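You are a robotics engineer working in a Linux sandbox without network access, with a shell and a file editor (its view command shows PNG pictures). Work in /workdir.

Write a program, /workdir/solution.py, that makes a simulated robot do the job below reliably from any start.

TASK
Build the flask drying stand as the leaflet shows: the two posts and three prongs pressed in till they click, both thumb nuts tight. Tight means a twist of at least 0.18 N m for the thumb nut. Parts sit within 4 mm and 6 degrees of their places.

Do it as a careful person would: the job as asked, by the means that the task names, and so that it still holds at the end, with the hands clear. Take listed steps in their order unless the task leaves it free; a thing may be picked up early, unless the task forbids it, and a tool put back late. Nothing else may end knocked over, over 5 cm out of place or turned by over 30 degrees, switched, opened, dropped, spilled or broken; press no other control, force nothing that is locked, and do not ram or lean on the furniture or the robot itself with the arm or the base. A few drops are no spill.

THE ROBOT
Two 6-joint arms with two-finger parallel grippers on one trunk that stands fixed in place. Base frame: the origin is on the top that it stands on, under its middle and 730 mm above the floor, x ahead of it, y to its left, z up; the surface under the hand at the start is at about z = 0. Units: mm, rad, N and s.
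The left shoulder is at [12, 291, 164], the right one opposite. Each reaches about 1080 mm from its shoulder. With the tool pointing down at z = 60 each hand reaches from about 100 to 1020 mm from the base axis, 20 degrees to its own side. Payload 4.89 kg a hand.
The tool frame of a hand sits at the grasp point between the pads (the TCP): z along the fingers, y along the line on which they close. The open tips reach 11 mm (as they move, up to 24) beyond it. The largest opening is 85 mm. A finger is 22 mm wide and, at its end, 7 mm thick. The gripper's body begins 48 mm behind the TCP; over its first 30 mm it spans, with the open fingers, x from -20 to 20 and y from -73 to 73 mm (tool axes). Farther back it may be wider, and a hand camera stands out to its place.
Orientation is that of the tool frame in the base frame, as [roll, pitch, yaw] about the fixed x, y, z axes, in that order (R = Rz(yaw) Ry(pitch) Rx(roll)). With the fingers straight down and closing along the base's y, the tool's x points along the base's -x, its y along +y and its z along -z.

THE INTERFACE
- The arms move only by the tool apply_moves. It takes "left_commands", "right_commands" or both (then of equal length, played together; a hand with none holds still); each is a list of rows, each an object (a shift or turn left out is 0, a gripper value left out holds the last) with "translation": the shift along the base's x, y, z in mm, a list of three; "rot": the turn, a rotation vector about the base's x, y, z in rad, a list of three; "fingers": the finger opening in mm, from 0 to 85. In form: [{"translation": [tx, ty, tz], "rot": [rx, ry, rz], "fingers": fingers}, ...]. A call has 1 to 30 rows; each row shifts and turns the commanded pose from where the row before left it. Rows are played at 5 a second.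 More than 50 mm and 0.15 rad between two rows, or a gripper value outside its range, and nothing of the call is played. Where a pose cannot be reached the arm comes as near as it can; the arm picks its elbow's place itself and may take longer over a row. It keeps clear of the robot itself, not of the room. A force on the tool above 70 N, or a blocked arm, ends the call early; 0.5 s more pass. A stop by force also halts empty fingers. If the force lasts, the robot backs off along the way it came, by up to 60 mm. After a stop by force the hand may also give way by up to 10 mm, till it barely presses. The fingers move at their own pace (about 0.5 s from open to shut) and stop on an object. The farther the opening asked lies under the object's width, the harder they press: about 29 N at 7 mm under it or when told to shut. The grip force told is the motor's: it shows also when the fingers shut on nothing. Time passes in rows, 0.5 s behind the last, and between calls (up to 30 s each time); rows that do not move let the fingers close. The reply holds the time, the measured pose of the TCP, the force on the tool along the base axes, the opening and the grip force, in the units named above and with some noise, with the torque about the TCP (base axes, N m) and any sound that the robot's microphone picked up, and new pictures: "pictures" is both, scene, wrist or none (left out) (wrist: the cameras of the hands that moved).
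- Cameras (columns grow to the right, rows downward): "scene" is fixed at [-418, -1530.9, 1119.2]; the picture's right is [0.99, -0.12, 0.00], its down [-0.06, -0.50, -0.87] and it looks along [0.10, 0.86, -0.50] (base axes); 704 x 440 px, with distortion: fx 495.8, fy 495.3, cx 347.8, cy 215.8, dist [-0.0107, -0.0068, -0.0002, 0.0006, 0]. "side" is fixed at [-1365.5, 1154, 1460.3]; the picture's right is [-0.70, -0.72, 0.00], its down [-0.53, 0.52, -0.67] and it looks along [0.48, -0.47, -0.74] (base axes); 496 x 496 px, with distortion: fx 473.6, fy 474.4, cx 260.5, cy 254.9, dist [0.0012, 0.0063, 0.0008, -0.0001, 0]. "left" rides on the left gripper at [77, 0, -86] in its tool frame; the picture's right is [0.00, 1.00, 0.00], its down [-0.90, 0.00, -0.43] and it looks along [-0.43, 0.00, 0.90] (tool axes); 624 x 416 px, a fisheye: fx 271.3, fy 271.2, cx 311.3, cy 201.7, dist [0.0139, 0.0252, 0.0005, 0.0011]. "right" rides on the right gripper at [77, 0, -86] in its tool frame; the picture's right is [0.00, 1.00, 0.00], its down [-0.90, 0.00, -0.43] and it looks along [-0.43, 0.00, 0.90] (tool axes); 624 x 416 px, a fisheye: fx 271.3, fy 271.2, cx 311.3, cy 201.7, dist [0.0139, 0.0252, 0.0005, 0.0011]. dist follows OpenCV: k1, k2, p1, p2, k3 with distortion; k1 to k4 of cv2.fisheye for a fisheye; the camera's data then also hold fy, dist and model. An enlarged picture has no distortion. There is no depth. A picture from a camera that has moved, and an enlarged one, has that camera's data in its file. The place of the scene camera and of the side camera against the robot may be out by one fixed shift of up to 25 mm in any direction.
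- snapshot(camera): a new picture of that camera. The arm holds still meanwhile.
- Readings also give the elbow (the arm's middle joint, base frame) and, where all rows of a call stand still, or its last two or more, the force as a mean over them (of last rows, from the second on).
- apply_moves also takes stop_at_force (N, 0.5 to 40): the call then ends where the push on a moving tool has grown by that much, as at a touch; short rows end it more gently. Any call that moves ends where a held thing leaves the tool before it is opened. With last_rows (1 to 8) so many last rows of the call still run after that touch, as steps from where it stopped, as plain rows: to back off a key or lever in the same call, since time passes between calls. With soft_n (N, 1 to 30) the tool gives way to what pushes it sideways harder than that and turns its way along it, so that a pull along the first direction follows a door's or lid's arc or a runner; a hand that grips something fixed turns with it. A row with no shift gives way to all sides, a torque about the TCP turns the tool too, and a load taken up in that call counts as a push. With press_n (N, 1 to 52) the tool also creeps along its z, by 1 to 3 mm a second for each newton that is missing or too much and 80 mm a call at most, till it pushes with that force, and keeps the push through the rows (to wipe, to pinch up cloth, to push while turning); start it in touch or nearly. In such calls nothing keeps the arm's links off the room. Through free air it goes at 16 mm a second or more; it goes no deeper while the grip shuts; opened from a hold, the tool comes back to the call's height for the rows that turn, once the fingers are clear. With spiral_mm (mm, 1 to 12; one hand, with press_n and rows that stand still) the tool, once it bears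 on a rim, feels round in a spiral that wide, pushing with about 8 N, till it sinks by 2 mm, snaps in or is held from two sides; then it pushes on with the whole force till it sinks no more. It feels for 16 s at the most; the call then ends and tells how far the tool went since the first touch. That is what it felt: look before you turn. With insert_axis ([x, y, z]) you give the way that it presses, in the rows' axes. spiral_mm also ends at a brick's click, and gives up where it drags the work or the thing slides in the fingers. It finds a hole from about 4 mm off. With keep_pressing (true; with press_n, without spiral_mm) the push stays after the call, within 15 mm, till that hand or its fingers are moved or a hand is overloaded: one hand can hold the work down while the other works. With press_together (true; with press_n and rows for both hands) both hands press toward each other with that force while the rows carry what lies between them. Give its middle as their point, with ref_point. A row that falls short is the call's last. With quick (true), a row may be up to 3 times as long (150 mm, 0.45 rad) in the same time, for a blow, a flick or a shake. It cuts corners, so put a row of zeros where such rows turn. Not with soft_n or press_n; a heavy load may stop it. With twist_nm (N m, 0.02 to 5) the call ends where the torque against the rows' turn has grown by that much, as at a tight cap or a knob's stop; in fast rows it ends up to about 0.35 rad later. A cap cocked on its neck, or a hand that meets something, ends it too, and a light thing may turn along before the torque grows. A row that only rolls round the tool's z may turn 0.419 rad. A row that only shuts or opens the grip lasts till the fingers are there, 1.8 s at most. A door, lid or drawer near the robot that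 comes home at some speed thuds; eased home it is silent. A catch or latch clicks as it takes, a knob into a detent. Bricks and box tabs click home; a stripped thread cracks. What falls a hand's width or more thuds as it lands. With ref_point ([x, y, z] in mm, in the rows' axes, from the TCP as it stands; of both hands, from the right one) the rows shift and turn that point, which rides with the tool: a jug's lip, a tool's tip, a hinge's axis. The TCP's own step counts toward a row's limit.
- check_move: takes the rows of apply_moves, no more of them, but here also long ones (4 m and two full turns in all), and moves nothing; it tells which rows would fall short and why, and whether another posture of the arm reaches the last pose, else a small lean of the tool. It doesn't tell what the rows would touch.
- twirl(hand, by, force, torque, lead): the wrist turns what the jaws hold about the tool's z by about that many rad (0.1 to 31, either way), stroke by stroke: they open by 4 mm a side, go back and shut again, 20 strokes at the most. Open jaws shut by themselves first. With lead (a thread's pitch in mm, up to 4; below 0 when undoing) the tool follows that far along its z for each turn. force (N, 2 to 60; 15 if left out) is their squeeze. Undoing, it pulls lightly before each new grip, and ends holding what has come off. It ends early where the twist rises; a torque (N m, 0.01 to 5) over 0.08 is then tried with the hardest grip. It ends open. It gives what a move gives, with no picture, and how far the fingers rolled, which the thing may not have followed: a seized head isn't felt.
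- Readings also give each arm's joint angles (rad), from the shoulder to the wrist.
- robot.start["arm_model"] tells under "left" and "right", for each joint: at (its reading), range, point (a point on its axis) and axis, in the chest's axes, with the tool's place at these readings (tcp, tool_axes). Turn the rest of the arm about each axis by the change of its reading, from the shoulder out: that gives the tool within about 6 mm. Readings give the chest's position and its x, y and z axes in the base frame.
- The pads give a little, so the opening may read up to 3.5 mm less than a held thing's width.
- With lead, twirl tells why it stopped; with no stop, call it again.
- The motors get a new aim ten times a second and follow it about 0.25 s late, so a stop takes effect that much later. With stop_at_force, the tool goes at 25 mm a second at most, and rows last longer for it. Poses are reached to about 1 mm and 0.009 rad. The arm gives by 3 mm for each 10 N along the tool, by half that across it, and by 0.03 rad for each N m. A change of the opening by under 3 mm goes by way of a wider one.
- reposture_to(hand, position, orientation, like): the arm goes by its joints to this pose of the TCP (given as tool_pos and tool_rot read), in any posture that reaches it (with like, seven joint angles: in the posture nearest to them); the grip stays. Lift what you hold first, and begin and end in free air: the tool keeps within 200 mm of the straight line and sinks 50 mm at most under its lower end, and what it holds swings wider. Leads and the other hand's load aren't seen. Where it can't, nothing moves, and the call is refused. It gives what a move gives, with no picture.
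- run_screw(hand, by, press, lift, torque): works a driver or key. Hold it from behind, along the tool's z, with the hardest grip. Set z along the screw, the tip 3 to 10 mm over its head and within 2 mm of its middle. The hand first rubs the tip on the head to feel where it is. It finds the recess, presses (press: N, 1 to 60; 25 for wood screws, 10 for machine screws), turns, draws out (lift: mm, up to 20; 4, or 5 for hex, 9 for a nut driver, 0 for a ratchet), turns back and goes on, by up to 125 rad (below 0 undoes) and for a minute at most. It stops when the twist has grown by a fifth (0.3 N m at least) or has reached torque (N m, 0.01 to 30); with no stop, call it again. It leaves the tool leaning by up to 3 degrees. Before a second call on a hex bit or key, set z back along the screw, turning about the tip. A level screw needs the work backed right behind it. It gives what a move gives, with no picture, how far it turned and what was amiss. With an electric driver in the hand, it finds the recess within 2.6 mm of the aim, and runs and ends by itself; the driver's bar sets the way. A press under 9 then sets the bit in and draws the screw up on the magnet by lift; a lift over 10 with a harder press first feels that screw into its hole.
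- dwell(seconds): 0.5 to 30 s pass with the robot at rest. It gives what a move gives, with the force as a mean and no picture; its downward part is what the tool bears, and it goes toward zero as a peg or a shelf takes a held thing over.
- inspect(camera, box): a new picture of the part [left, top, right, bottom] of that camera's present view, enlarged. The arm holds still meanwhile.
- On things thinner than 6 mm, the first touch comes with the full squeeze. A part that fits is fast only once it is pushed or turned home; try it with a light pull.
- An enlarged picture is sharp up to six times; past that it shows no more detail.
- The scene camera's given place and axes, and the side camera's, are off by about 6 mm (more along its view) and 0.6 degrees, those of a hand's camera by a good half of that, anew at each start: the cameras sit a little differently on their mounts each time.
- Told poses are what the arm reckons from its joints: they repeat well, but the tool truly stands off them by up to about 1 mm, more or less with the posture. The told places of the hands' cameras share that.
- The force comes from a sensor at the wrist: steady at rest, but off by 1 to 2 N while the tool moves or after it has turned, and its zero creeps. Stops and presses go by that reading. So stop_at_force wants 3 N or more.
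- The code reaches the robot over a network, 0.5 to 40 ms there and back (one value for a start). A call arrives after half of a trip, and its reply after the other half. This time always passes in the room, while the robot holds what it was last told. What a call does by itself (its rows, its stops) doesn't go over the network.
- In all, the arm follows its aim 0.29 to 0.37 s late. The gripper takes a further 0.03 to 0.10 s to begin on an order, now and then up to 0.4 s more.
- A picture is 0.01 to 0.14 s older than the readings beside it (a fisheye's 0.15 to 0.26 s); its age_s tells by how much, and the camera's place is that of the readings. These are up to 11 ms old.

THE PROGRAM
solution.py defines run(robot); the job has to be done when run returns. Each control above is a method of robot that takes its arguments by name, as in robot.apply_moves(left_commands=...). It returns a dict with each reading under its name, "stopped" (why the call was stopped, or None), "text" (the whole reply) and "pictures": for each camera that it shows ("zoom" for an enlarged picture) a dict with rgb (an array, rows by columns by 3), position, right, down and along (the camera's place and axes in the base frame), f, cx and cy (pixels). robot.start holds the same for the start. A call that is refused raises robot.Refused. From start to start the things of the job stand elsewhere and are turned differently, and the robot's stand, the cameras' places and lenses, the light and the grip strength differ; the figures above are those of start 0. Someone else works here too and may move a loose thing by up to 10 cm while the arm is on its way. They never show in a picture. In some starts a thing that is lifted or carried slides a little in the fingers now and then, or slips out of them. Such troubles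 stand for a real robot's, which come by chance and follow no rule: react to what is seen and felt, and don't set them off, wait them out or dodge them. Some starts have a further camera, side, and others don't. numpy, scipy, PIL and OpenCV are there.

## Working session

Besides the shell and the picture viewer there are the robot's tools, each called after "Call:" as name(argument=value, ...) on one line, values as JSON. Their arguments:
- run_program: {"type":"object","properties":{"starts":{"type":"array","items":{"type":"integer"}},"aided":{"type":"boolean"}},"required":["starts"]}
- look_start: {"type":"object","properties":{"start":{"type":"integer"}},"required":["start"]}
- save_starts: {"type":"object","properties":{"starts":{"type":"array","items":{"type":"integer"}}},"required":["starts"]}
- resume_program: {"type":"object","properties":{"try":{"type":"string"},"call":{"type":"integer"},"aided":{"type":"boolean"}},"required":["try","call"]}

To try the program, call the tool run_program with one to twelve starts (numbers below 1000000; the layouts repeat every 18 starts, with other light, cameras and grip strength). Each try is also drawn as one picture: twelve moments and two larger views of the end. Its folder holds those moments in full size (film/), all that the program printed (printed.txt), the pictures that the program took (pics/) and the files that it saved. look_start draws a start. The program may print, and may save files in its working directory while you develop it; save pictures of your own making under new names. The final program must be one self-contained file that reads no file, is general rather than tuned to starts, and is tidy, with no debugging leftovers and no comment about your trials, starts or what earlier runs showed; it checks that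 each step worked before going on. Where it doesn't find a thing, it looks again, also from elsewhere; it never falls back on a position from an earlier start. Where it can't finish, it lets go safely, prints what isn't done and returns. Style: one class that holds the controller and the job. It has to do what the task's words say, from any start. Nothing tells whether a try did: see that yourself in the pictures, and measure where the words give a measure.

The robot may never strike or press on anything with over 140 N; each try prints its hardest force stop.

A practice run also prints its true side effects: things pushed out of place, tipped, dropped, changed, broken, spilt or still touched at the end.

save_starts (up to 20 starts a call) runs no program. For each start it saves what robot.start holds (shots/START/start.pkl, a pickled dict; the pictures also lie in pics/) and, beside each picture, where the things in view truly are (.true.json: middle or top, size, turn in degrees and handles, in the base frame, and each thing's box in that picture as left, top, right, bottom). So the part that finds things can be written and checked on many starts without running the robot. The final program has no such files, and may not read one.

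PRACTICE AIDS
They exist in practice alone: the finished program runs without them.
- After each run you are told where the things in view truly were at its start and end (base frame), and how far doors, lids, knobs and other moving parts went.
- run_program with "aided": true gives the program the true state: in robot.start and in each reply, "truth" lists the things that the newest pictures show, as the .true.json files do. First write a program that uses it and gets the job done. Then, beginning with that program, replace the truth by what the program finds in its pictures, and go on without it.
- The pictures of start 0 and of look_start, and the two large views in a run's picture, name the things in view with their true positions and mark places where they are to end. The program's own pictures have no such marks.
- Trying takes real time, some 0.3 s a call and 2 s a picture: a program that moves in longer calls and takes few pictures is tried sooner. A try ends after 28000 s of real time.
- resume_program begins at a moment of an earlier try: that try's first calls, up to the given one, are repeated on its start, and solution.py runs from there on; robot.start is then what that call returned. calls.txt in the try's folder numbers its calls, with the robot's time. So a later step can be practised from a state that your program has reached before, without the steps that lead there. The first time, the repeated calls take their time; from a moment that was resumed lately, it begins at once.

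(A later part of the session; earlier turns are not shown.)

View /workdir/v/scenes0.png

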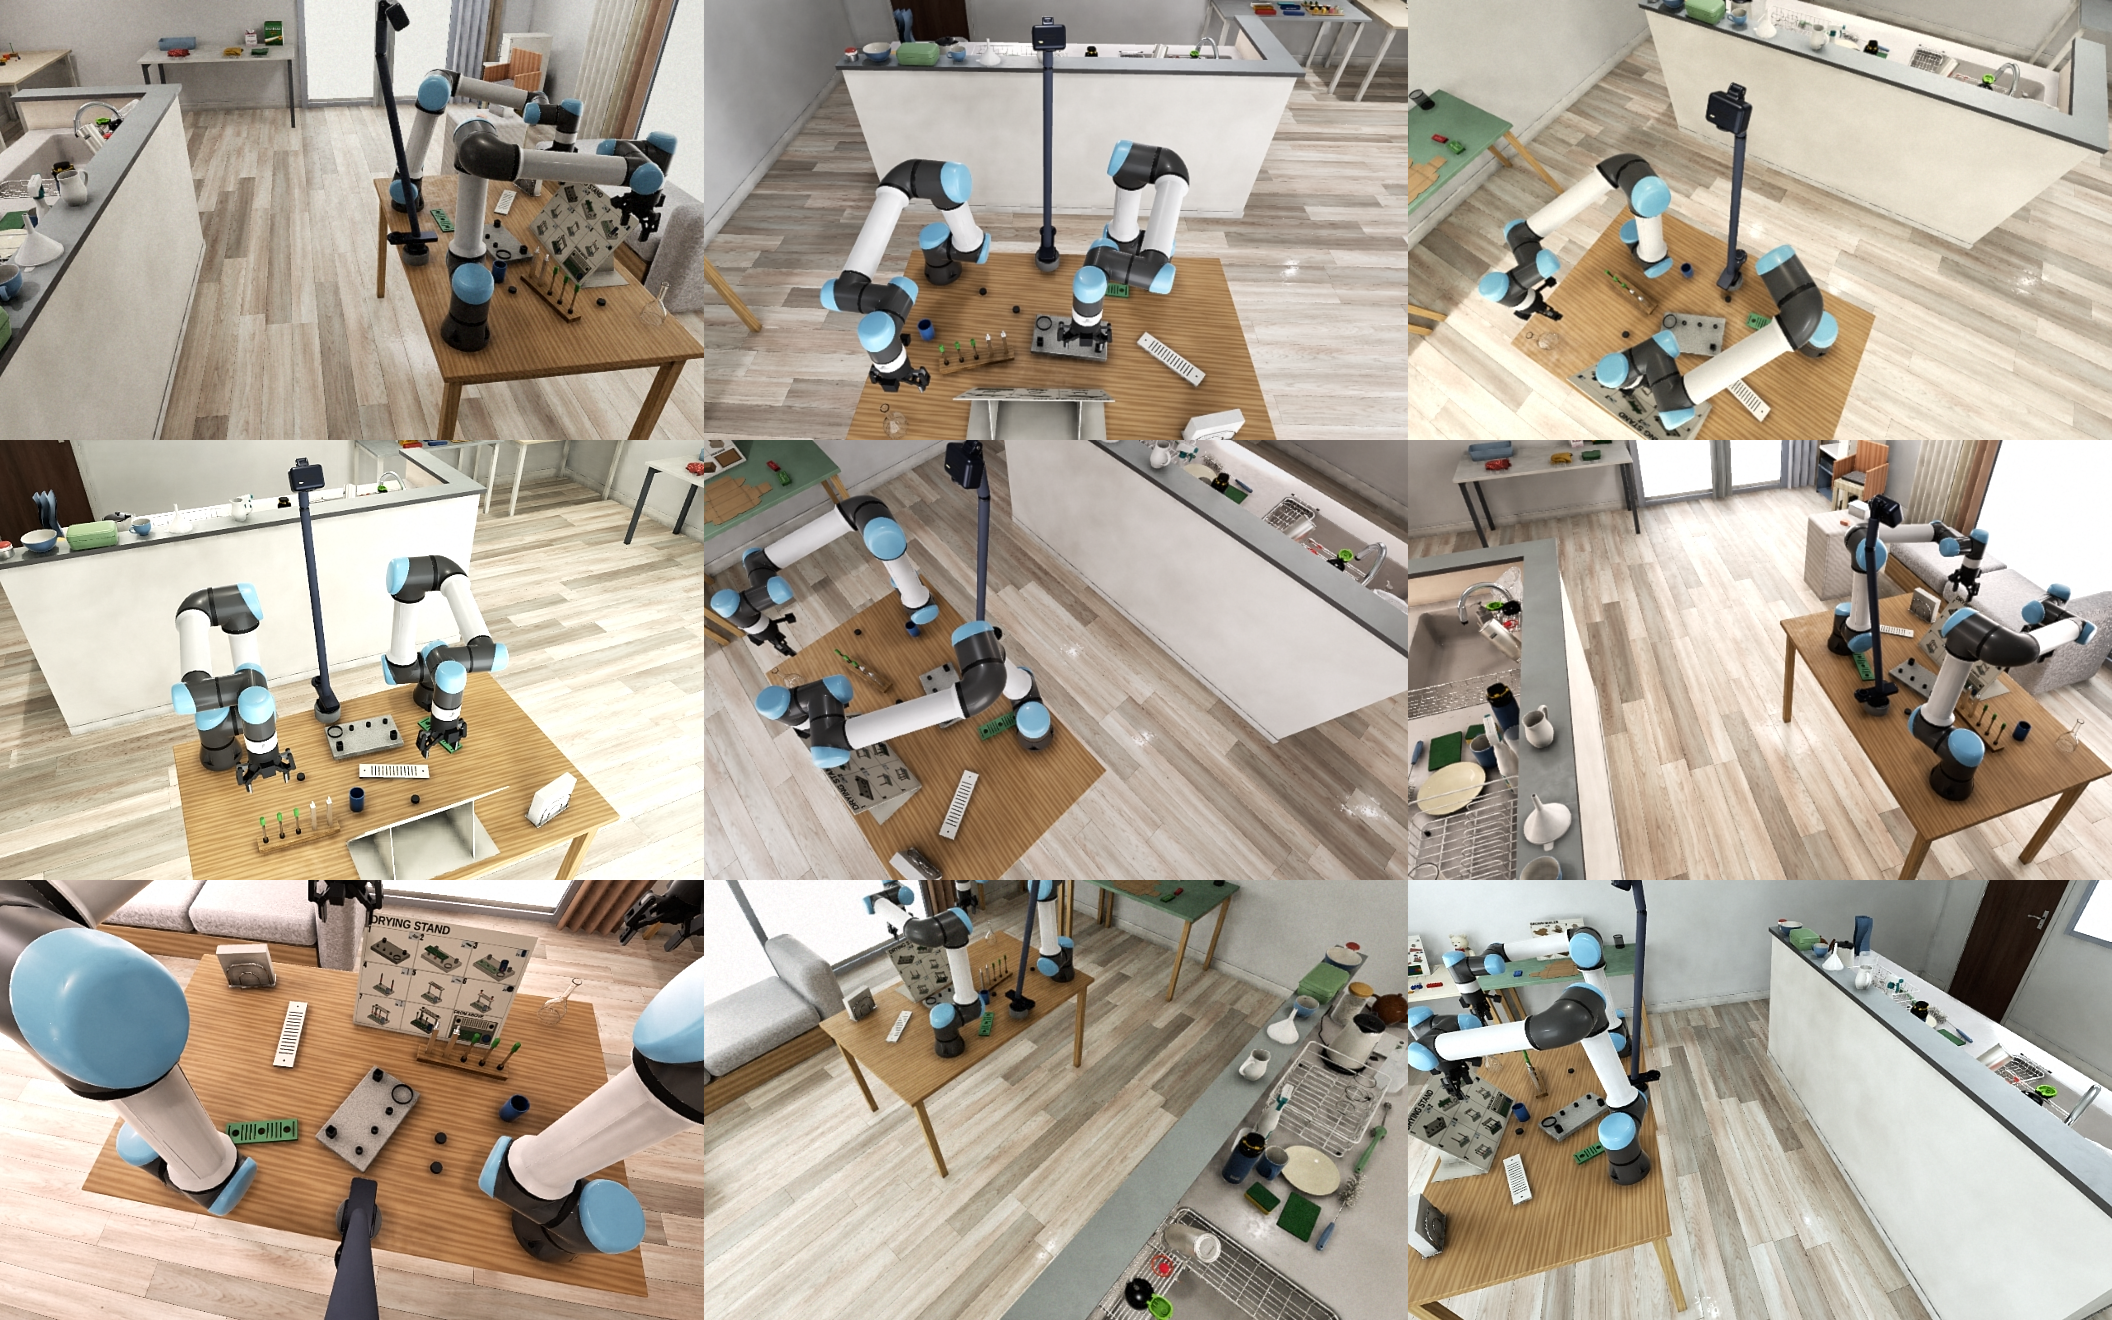

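View /workdir/v/lefts0.png

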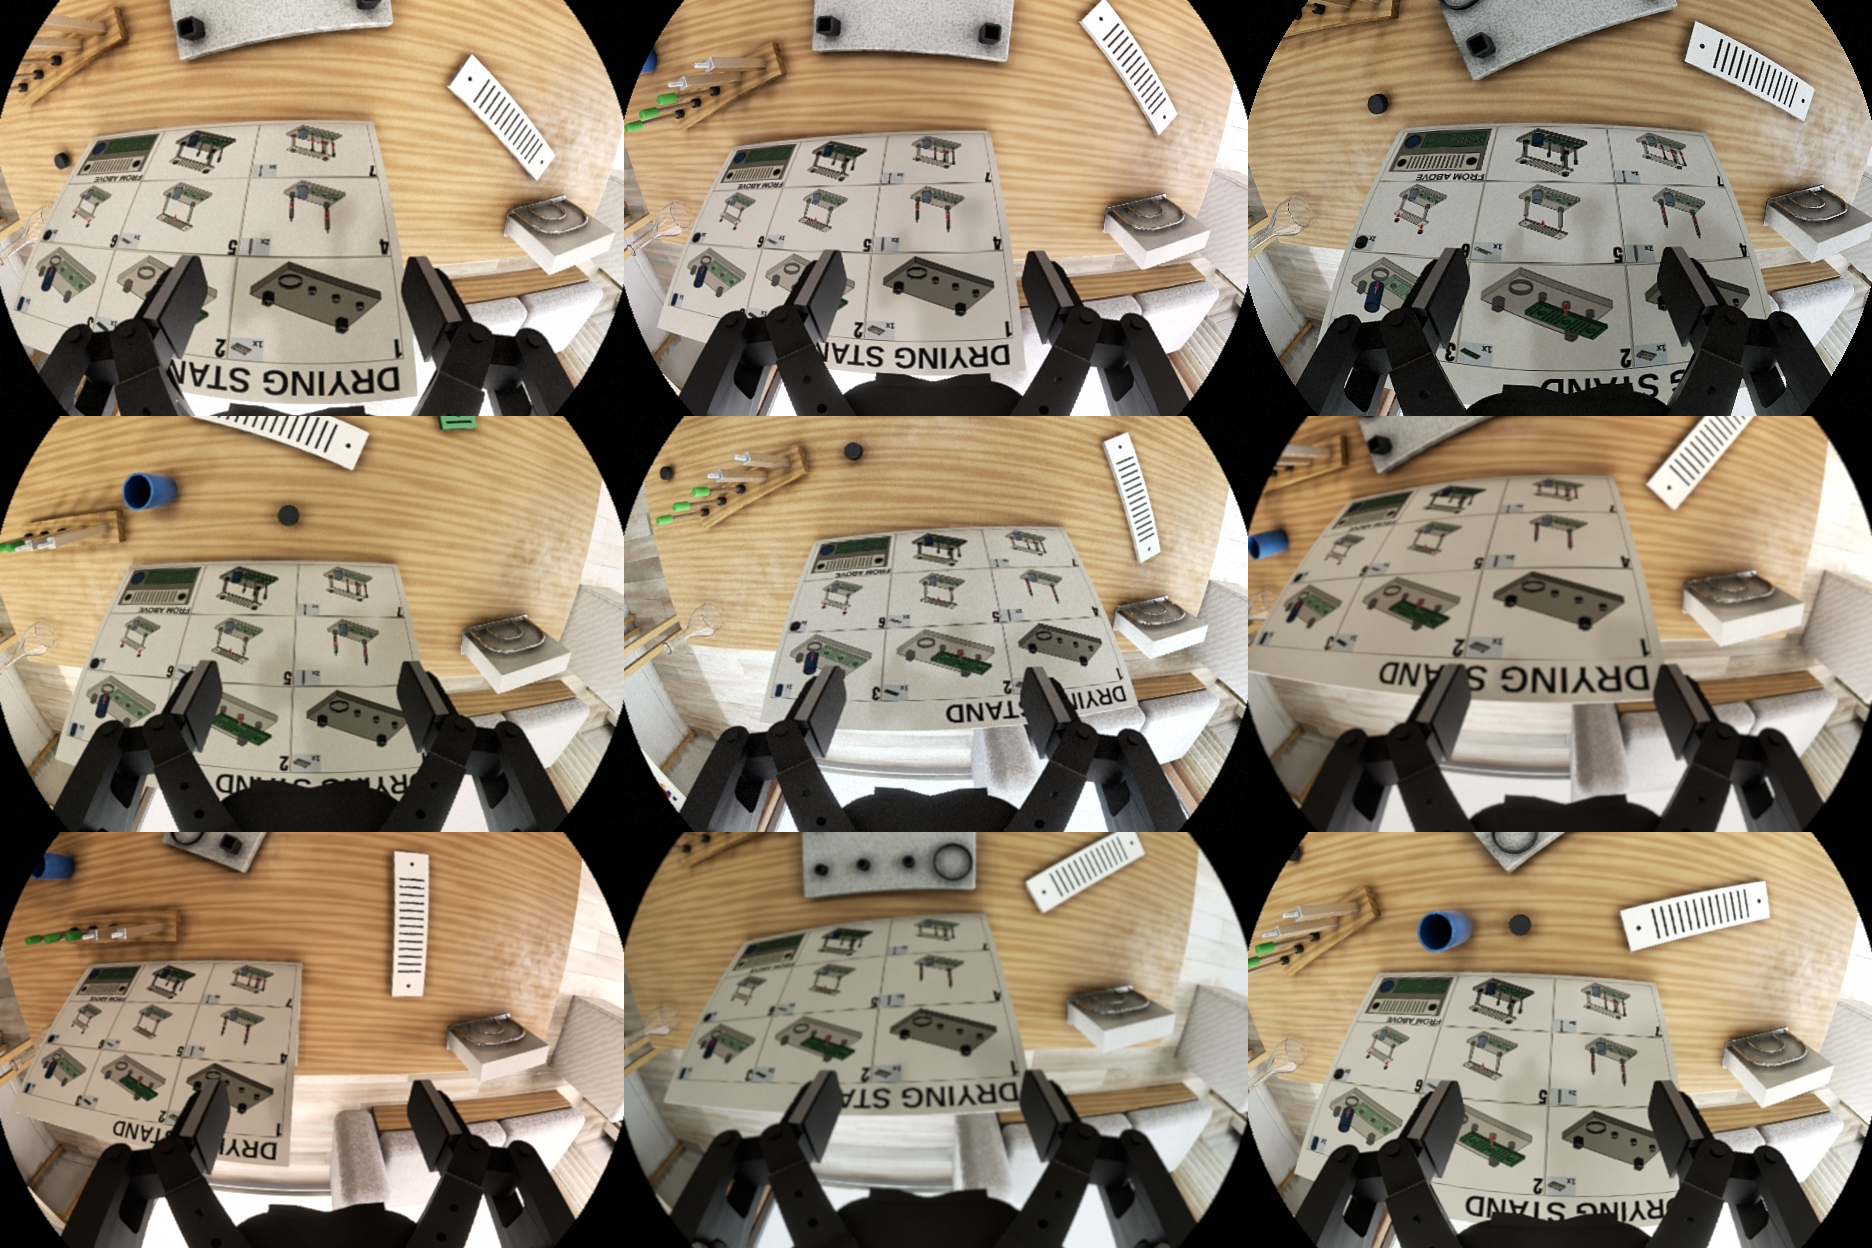

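```bash
cd /workdir; cat > lib0.py <<'E'
import numpy as np, cv2, pickle
from scipy.spatial.transform import Rotation as Rot
def Rz(a): return Rot.from_rotvec([0,0,a]).as_matrix()
def Ry(a): return Rot.from_rotvec([0,a,0]).as_matrix()
def Rx(a): return Rot.from_rotvec([a,0,0]).as_matrix()
DOWN=np.diag([-1.,1,-1])
class X:
    def __init__(s,robot):
        s.r=robot; s.last=robot.start; s.n=0
    def pose(s,h):
        return np.array(s.last[h+'_tool_pos']), Rot.from_euler('xyz',s.last[h+'_tool_rot']).as_matrix()
    def call(s,name,**k):
        r=getattr(s.r,name)(**k)
        if 'left_tool_pos' in r: s.last=r
        return r
    def go(s,h,p,R=None,f=None,step=45,rstep=0.14,hold=0,**k):
        p0,R0=s.pose(h)
        if R is None: R=R0
        d=np.array(p,float)-p0; rv=Rot.from_matrix(R@R0.T).as_rotvec()
        n=max(1,int(np.ceil(max(np.linalg.norm(d)/step,np.linalg.norm(rv)/rstep))))
        rows=[dict(translation=(d/n).tolist(),rot=(rv/n).tolist()) for _ in range(n)]+[dict(translation=[0,0,0]) for _ in range(hold)]
        if f is not None:
            for r in rows: r['fingers']=f
        for i in range(0,len(rows),30):
            r=s.call('apply_moves',**{h+'_commands':rows[i:i+30]},**k)
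            if r['stopped']: print('STOP',r['stopped']); break
        return r
    def save(s,name,pic):
        cv2.imwrite(name+'.png',pic['rgb'][:,:,::-1]); pickle.dump(pic,open(name+'.pkl','wb'))
    def snap(s,h,name):
        r=s.call('snapshot',camera=h); s.save(name,r['pictures'][h]); return r
    def zoom(s,h,box,name):
        r=s.call('inspect',camera=h,box=box); s.save(name,r['pictures']['zoom']); return r
E
(cat lib0.py; cat <<'E'
def run(robot):
    x=X(robot)
    x.go('left',[450,91,330])
    R=Ry(-0.75)@DOWN
    r=x.go('left',[470,-36,250],R,f=85)
    print(r['text'])
    r=x.snap('left','leaf'); print(r['text'], r.keys())
    r=x.zoom('left',[130,0,500,260],'leafz'); print(r['text'], {k:(v if k!='rgb' else v.shape) for k,v in r['pictures']['zoom'].items()})
    for i in range(3):
        for j in range(2):
            x.zoom('left',[130+i*115,10+j*115,270+i*115,140+j*115],f'leafz{i}{j}')
    x.go('left',[350,52,300],DOWN)
    x.go('left',[350,52,170],DOWN)
    x.snap('left','base')
    x.zoom('left',[150,40,470,260],'basez')
    x.go('left',[350,152,300],DOWN)
    x.go('left',[200,263,200],DOWN)
    x.snap('left','grid')
    x.zoom('left',[190,40,430,260],'gridz')
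    x.go('right',[400,-283,330])
    x.go('right',[330,-283,190],Ry(-0.5)@DOWN)
    x.snap('right','pegs')
    x.zoom('right',[130,40,490,280],'pegsz')
E
) > solution.py
```

```text
(no output)
```

Call:
run_program(starts=[0], aided=true)

```text
start 0: the program ran to its end; ended at 13 s after 22 calls; force stops 0; side effects: none; picture: runs/002_start0/film.png
truly, at the start (base frame, mm): drying stand base middle [350.0, 52.0, 26.0], turned -82.0 degrees; draining grid middle [181.0, 263.0, 5.0], turned -87.0 degrees; slotted shelf middle [514.0, 389.0, 5.0], turned -123.0 degrees; brush cup middle [263.0, -163.0, 35.0], turned -110.0 degrees; flask prong middle [400.0, -283.0, 70.0], turned -77.0 degrees; flask prong middle [412.0, -332.0, 70.0], turned -77.0 degrees; flask prong middle [423.0, -381.0, 70.0], turned -77.0 degrees; square post middle [378.0, -186.0, 78.0], turned -77.0 degrees; thumb nut middle [289.0, -237.0, 9.0], turned -122.0 degrees; square post middle [389.0, -235.0, 78.0], turned -77.0 degrees; thumb nut middle [561.0, -334.0, 9.0], turned 146.0 degrees; drying stand leaflet middle [625.0, -36.0, 133.0], turned -90.0 degrees; bud vase middle [680.0, -430.0, 75.0], turned -90.0 degrees; peg holder middle [400.0, -283.0, 9.0], turned -77.0 degrees
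truly, at the end (base frame, mm): drying stand base middle [350.0, 52.0, 26.0], turned -82.0 degrees; draining grid middle [181.0, 263.0, 5.0], turned -87.0 degrees; slotted shelf middle [514.0, 389.0, 5.0], turned -123.0 degrees; brush cup middle [263.0, -163.0, 35.0], turned -110.0 degrees; flask prong middle [400.0, -283.0, 70.0], turned -77.0 degrees; flask prong middle [412.0, -332.0, 70.0], turned -77.0 degrees; flask prong middle [423.0, -381.0, 70.0], turned -77.0 degrees; square post middle [378.0, -186.0, 78.0], turned -77.0 degrees; thumb nut middle [289.0, -237.0, 9.0], turned -122.0 degrees; square post middle [389.0, -235.0, 78.0], turned -77.0 degrees; thumb nut middle [561.0, -334.0, 9.0], turned 146.0 degrees; peg holder middle [400.0, -283.0, 9.0], turned -77.0 degrees; drying stand leaflet middle [625.0, -36.0, 133.0], turned -90.0 degrees; bud vase middle [680.0, -430.0, 75.0], turned -90.0 degrees
t: 3.1
left_tool_pos: [470.3, -35.7, 249.5]
left_tool_rot: [3.137, 0.747, -3.141]
left_ft_force: [0.3, 0.7, 0.0]
left_wrist_torque: [-0.13, 0.08, 0.0]
left_finger_gap: 85.3
left_finger_force: 0.0
left_joint angles: [0.815, 0.199, 0.0, 1.927, 2.686, 2.093, 0.665]
left_elbow: [112.0, 354.0, 580.7]
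right_tool_pos: [549.1, -380.9, 327.1]
right_tool_rot: [-3.138, 0.001, 3.141]
right_ft_force: [0.8, -0.3, 0.2]
right_wrist_torque: [0.03, 0.11, 0.02]
right_finger_gap: 85.3
right_finger_force: 0.1
right_joint angles: [-0.195, -0.047, 0.0, 1.667, 1.623, 1.574, -0.195]
right_elbow: [42.0, -409.1, 589.0]
left joints allow a turn about the tool's z of: [3.665, -2.269]
chest position: [0.0, -0.2, 164.0]
chest axes: [[1.0, 0.0, 0.0], [0.0, 1.0, 0.0], [0.0, 0.0, 1.0]]
taken dict_keys(['stopped', 'text', 'taken', 'truth', 'pictures'])
1.16 times; it has an f, cx and cy of its own {'position': array([355.6, -36. , 260.3]), 'right': array([-0.0048,  1.    ,  0.0036]), 'down': array([ 0.3714, -0.0016,  0.9285]), 'along': array([ 0.9284,  0.0058, -0.3713]), 'f': 314.3, 'cx': 303.1, 'cy': 442.8, 'age_s': 0.242, 'rgb': (624, 624, 3)}
```

```bash
cd /workdir; ls -R runs/002_start0; cat runs/002_start0/calls.txt
```

```text
runs/002_start0:
base.pkl
base.png
basez.pkl
basez.png
calls.txt
film
film.png
grid.pkl
grid.png
gridz.pkl
gridz.png
leaf.pkl
leaf.png
leafz.pkl
leafz.png
leafz00.pkl
leafz00.png
leafz01.pkl
leafz01.png
leafz10.pkl
leafz10.png
leafz11.pkl
leafz11.png
leafz20.pkl
leafz20.png
leafz21.pkl
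leafz21.png
pegs.pkl
pegs.png
pegsz.pkl
pegsz.png
pics
printed.txt
solution.py

runs/002_start0/film:
00_0s.png
01_0s.png
02_5s.png
03_5s.png
04_5s.png
05_5s.png
06_11s.png
07_11s.png
08_11s.png
09_11s.png
10_13s.png
11_13s.png

runs/002_start0/pics:
000_left.json
000_left.png
000_right.json
000_right.png
000_scene.json
000_scene.png
000_side.json
000_side.png
003_left.json
003_left.png
004_zoom.json
004_zoom.png
005_zoom.json
005_zoom.png
006_zoom.json
006_zoom.png
007_zoom.json
007_zoom.png
008_zoom.json
008_zoom.png
009_zoom.json
009_zoom.png
010_zoom.json
010_zoom.png
014_left.json
014_left.png
015_zoom.json
015_zoom.png
018_left.json
018_left.png
019_zoom.json
019_zoom.png
023_right.json
023_right.png
024_zoom.json
024_zoom.png
1 1.3 s apply_moves
2 3.1 s apply_moves
3 3.1 s snapshot
4 3.1 s inspect
5 3.1 s inspect
6 3.2 s inspect
7 3.2 s inspect
8 3.2 s inspect
9 3.3 s inspect
10 3.3 s inspect
11 5.3 s apply_moves
12 6.5 s apply_moves
13 6.5 s snapshot
14 6.5 s inspect
15 8.0 s apply_moves
16 9.6 s apply_moves
17 9.6 s snapshot
18 9.6 s inspect
19 11.2 s apply_moves
20 12.6 s apply_moves
21 12.6 s snapshot
22 12.6 s inspect
```

View /workdir/runs/002_start0/film.png

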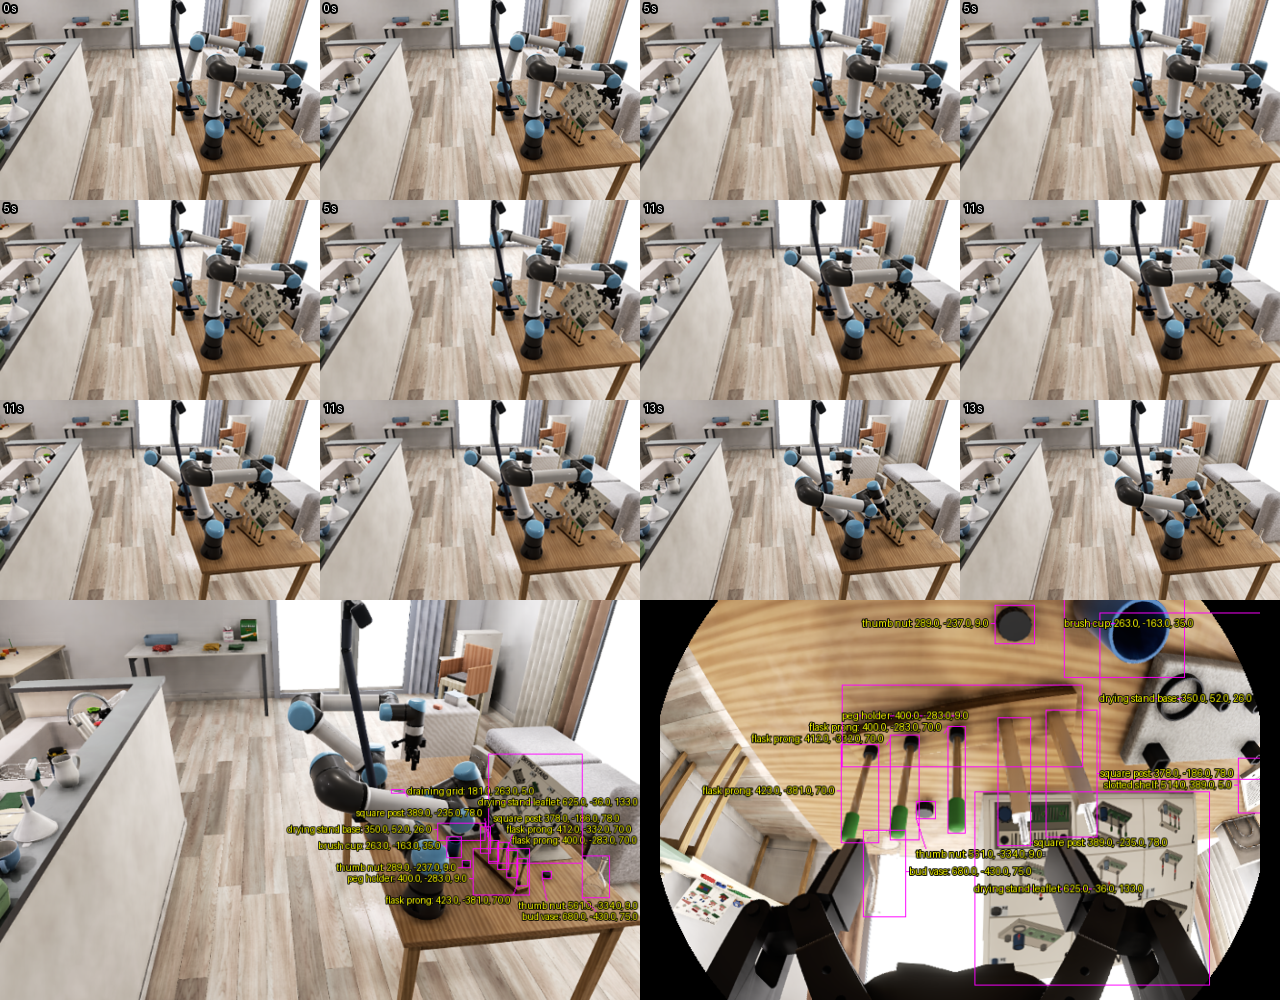

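```bash
cd /workdir; cat > mont.py <<'E'
import sys
from PIL import Image
def mont(files,out,cols=2,rot=False,scale=1):
    ims=[Image.open(f).convert('RGB') for f in files]
    if rot: ims=[i.rotate(180) for i in ims]
    if scale!=1: ims=[i.resize((int(i.width*scale),int(i.height*scale)),Image.LANCZOS) for i in ims]
    w=max(i.width for i in ims);h=max(i.height for i in ims)
    M=Image.new('RGB',(w*min(cols,len(ims)),h*((len(ims)+cols-1)//cols)))
    for k,i in enumerate(ims): M.paste(i,(k%cols*w,k//cols*h))
    M.save(out)
if __name__=='__main__':
    a=sys.argv[1:]; rot='-r' in a; a=[x for x in a if x!='-r']
    sc=[float(x[2:]) for x in a if x.startswith('-s')]; a=[x for x in a if not x.startswith('-s')]
    mont(a[2:],a[0],int(a[1]),rot,sc[0] if sc else 1)
E
D=runs/002_start0; python3 mont.py -r v/a.png 3 $D/leafz21.png $D/leafz11.png $D/leafz01.png $D/leafz20.png $D/leafz10.png $D/leafz00.png; python3 mont.py -r v/b.png 3 $D/leaf.png $D/base.png $D/grid.png $D/pegsz.png $D/basez.png $D/gridz.png
```

```text
(no output)
```

View /workdir/v/a.png

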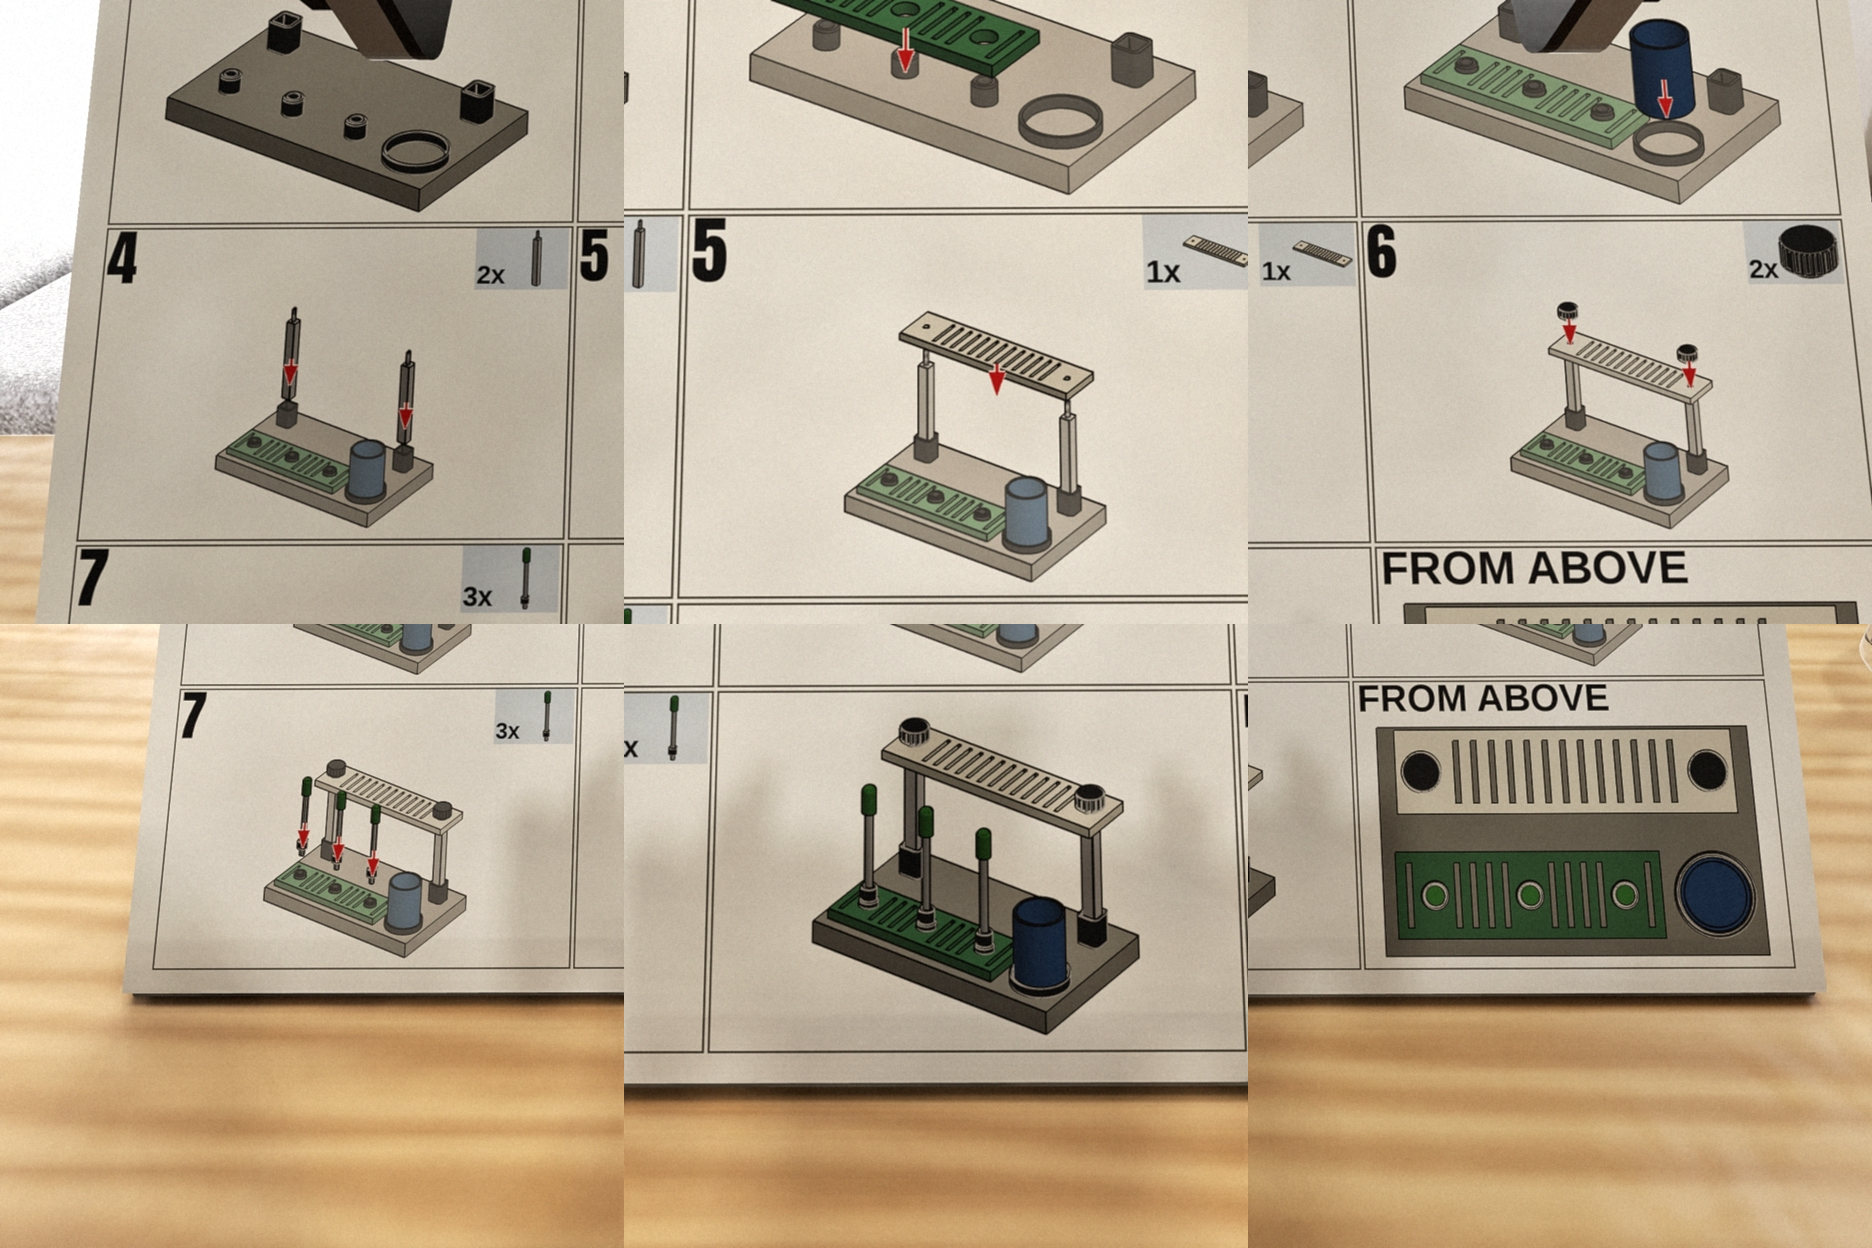

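View /workdir/v/b.png

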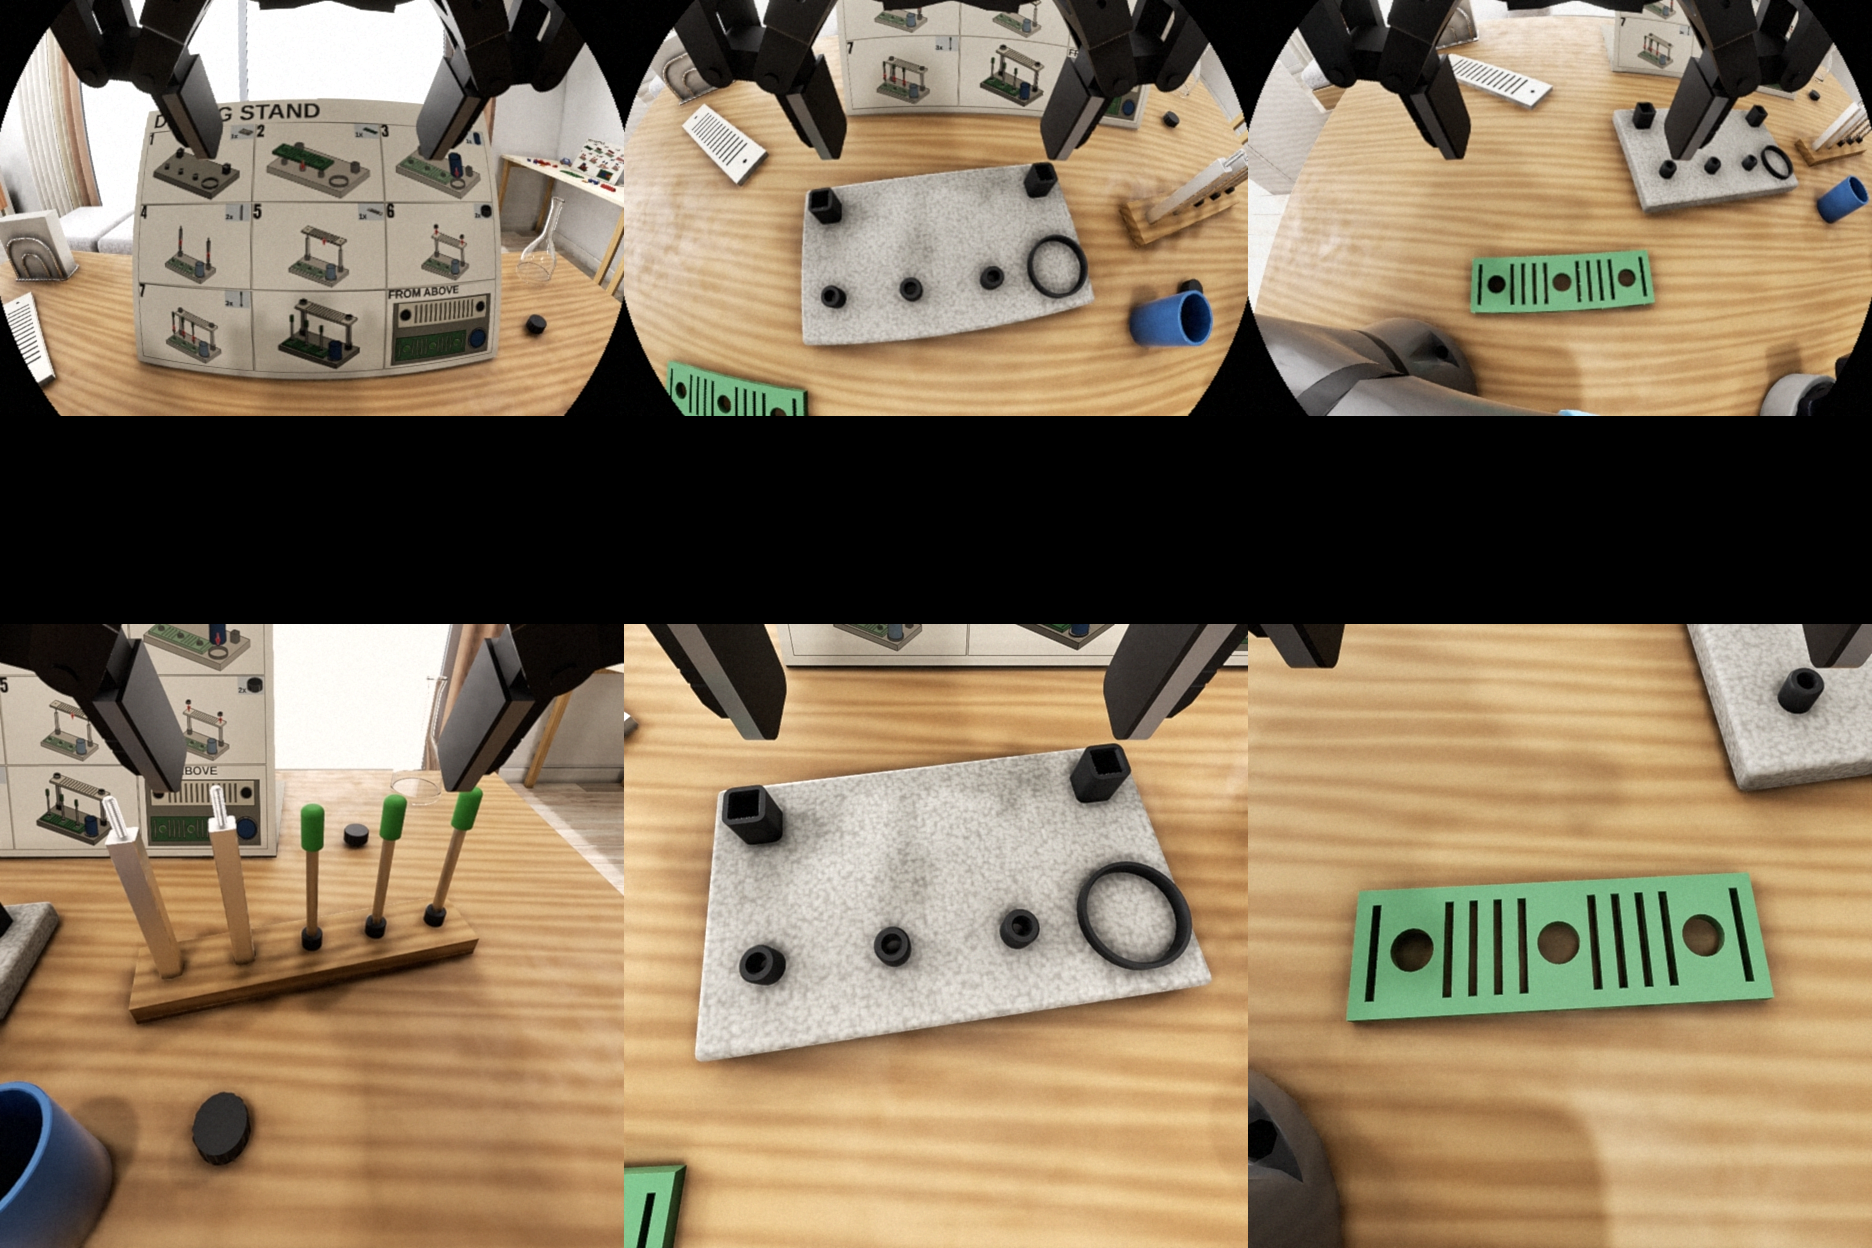

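```bash
cd /workdir; python3 - <<'E'
import pickle,numpy as np
for s in range(18):
    d=pickle.load(open(f'shots/{s}/start.pkl','rb'))
    m=d['arm_model']; p=d['pictures']['left']
    print(s,m['left']['point'][0],m['right']['point'][0],p['f'],p['fy'],p['cx'],p['cy'],p['dist'],p['age_s'])
E
cat >> lib0.py <<'E'
def project(pic,P):
    P=np.atleast_2d(P)
    c=(P-pic['position'])@np.array([pic['right'],pic['down'],pic['along']]).T
    if pic.get('model')=='fisheye':
        r=np.hypot(c[:,0],c[:,1])+1e-9; th=np.arctan2(r,c[:,2]); k=pic['dist']
        s=th*(1+k[0]*th**2+k[1]*th**4+k[2]*th**6+k[3]*th**8)/r
    else: s=1/c[:,2]
    return np.c_[pic['cx']+pic['f']*c[:,0]*s, pic['cy']+pic.get('fy',pic['f'])*c[:,1]*s]
def campic(x,h):
    p,R=x.pose(h); d=dict(x.r.start['pictures'][h])
    a=np.radians(25.5)
    d['position']=p+R@[77,0,-86]; d['right']=R[:,1]; d['down']=R@[-np.cos(a),0,-np.sin(a)]; d['along']=R@[-np.sin(a),0,np.cos(a)]
    return d
def zoomat(x,h,P,rad,name):
    c=campic(x,h); u=project(c,np.array(P,float))[0]; r=max(rad/np.linalg.norm(c['position']-P)*c['f'],30)
    box=[int(max(0,u[0]-r)),int(max(0,u[1]-r)),int(min(624,u[0]+r)),int(min(416,u[1]+r))]
    q=x.call('inspect',camera=h,box=box); pic=q['pictures']['zoom']; pic['tool']=x.pose(h); pic['hand']=h; pic['joints']=x.last[h+'_joint angles']; pic['gap']=x.last[h+'_finger_gap']
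    x.save(name,pic); print(name,box,q['text'][:20],pic['f'],pic['rgb'].shape)
def lookfrom(x,h,P,dist,yaw,elev,**k):
    """camera at dist from P, line of sight elev off vertical, P a little above the picture centre"""
    R=Rz(yaw)@Ry(-(elev-np.radians(18)))@DOWN
    d=Rz(yaw)@np.array([np.sin(elev),0,-np.cos(elev)])
    cam=np.array(P)-d*dist
    return x.go(h,cam-R@[77,0,-86],R,hold=2,**k)
E
(cat lib0.py; cat <<'E'
def run(robot):
    x=X(robot)
    x.go('left',[400,91,330]); x.go('right',[400,-420,330])
    B=[350,52,25]
    k=0
    for yaw,el,dist in [(0,0.3,260),(-0.8,0.3,260),(-1.57,0.3,260),(-2.4,0.3,260),(-3.1,0.3,260),(-1.57,0.0,300),(0,0.0,240),(0.8,0.3,260),(1.57,0.3,260),(1.57,0.7,260),(0,0.8,260),(0,0.2,380)]:
        r=lookfrom(x,'left',B,dist,yaw,el); print(r['left_tool_pos'],r['left_joint angles'])
        zoomat(x,'left',B,150,f'base{k}'); k+=1
    Rb=Rz(np.radians(-82))
    for nm,loc in (('sq',[100,40,45]),('rd',[-32,-36,35]),('ring',[92,-36,25])):
        P=np.array([350,52,0])+Rb@loc
        lookfrom(x,'left',P,170,0,0.1); zoomat(x,'left',P,36,nm+'0')
        lookfrom(x,'left',P,190,0,0.75); zoomat(x,'left',P,36,nm+'1')
    x.go('left',[400,200,300],DOWN)
    S=[514,389,10]
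    for k,(yaw,el,dist) in enumerate([(0,0.3,240),(-0.6,0.0,240),(-1.57,0.3,240),(0.9,0.5,240)]):
        lookfrom(x,'left',S,dist,yaw,el); zoomat(x,'left',S,130,f'shelf{k}')
    P=np.array(S)+Rz(np.radians(-123))@[100,0,0]
    lookfrom(x,'left',P,150,0,0.1); zoomat(x,'left',P,25,'shelfhole')
    x.go('left',[400,200,300],DOWN)
    G=[181,263,10]
    for k,(yaw,el,dist) in enumerate([(0,0.0,260),(-0.6,0.0,260),(0,-0.3,260)]):
        r=lookfrom(x,'left',G,dist,yaw,el); print(r['text']);zoomat(x,'left',G,105,f'grid{k}')
    x.go('left',[400,300,350],DOWN)
    Q=[400,-283,80]
    for k,(yaw,el,dist) in enumerate([(0.22,0.3,300),(0.22,0.7,280),(-0.5,0.6,280),(0.9,0.6,280),(1.8,0.3,300),(-1.4,0.3,300)]):
        r=lookfrom(x,'right',Q,dist,yaw,el); print(r['right_tool_pos']); zoomat(x,'right',Q,140,f'pegs{k}')
    for nm,P in (('post',[389,-235,135]),('prong',[400,-283,120])):
        lookfrom(x,'right',P,190,0.22,0.9); zoomat(x,'right',P,30,nm+'top')
        zoomat(x,'right',[P[0],P[1],20],30,nm+'foot')
    x.go('right',[330,-250,300],DOWN)
    for nm,P,rad in (('cup',[263,-163,50],60),('nut',[289,-237,10],25)):
        for k,(yaw,el) in enumerate([(0,0.0),(0,0.3),(1.57,0.3)]):
            lookfrom(x,'right',P,300,yaw,el); zoomat(x,'right',P,rad,nm+str(k))
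    x.go('right',[330,-420,300],DOWN)
    p,R=x.pose('right')
    for tgt in ([330,-420,25],[280,-420,25],[240,-420,25],[200,-420,25],[200,-420,150],[-30,-294,80],[100,0,30],[-30,100,30],[205,520,30]):
        r=robot.check_move(right_commands=[dict(translation=(np.array(tgt)-p).tolist())]); print(tgt,r)
E
) > solution.py
```

```text
0 [60.0, 420.0, 0.0] [60.0, -420.0, 0.0] 271.3 271.2 311.3 201.7 [0.0139 0.0252 0.0005 0.0011] 0.217
1 [60.0, 420.0, 0.0] [60.0, -420.0, 0.0] 271.3 271.2 311.3 201.7 [0.0139 0.0252 0.0005 0.0011] 0.226
2 [60.0, 420.0, 0.0] [60.0, -420.0, 0.0] 271.3 271.2 311.3 201.7 [0.0139 0.0252 0.0005 0.0011] 0.244
3 [60.0, 420.0, 0.0] [60.0, -420.0, 0.0] 271.3 271.2 311.3 201.7 [0.0139 0.0252 0.0005 0.0011] 0.188
4 [60.0, 420.0, 0.0] [60.0, -420.0, 0.0] 271.3 271.2 311.3 201.7 [0.0139 0.0252 0.0005 0.0011] 0.23
5 [60.0, 420.0, 0.0] [60.0, -420.0, 0.0] 271.3 271.2 311.3 201.7 [0.0139 0.0252 0.0005 0.0011] 0.156
6 [60.0, 420.0, 0.0] [60.0, -420.0, 0.0] 271.3 271.2 311.3 201.7 [0.0139 0.0252 0.0005 0.0011] 0.219
7 [60.0, 420.0, 0.0] [60.0, -420.0, 0.0] 271.3 271.2 311.3 201.7 [0.0139 0.0252 0.0005 0.0011] 0.221
8 [60.0, 420.0, 0.0] [60.0, -420.0, 0.0] 271.3 271.2 311.3 201.7 [0.0139 0.0252 0.0005 0.0011] 0.219
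9 [60.0, 420.0, 0.0] [60.0, -420.0, 0.0] 271.3 271.2 311.3 201.7 [0.0139 0.0252 0.0005 0.0011] 0.214
10 [60.0, 420.0, 0.0] [60.0, -420.0, 0.0] 271.3 271.2 311.3 201.7 [0.0139 0.0252 0.0005 0.0011] 0.207
11 [60.0, 420.0, 0.0] [60.0, -420.0, 0.0] 271.3 271.2 311.3 201.7 [0.0139 0.0252 0.0005 0.0011] 0.176
12 [60.0, 420.0, 0.0] [60.0, -420.0, 0.0] 271.3 271.2 311.3 201.7 [0.0139 0.0252 0.0005 0.0011] 0.237
13 [60.0, 420.0, 0.0] [60.0, -420.0, 0.0] 271.3 271.2 311.3 201.7 [0.0139 0.0252 0.0005 0.0011] 0.182
14 [60.0, 420.0, 0.0] [60.0, -420.0, 0.0] 271.3 271.2 311.3 201.7 [0.0139 0.0252 0.0005 0.0011] 0.231
15 [60.0, 420.0, 0.0] [60.0, -420.0, 0.0] 271.3 271.2 311.3 201.7 [0.0139 0.0252 0.0005 0.0011] 0.206
16 [60.0, 420.0, 0.0] [60.0, -420.0, 0.0] 271.3 271.2 311.3 201.7 [0.0139 0.0252 0.0005 0.0011] 0.215
17 [60.0, 420.0, 0.0] [60.0, -420.0, 0.0] 271.3 271.2 311.3 201.7 [0.0139 0.0252 0.0005 0.0011] 0.171
```

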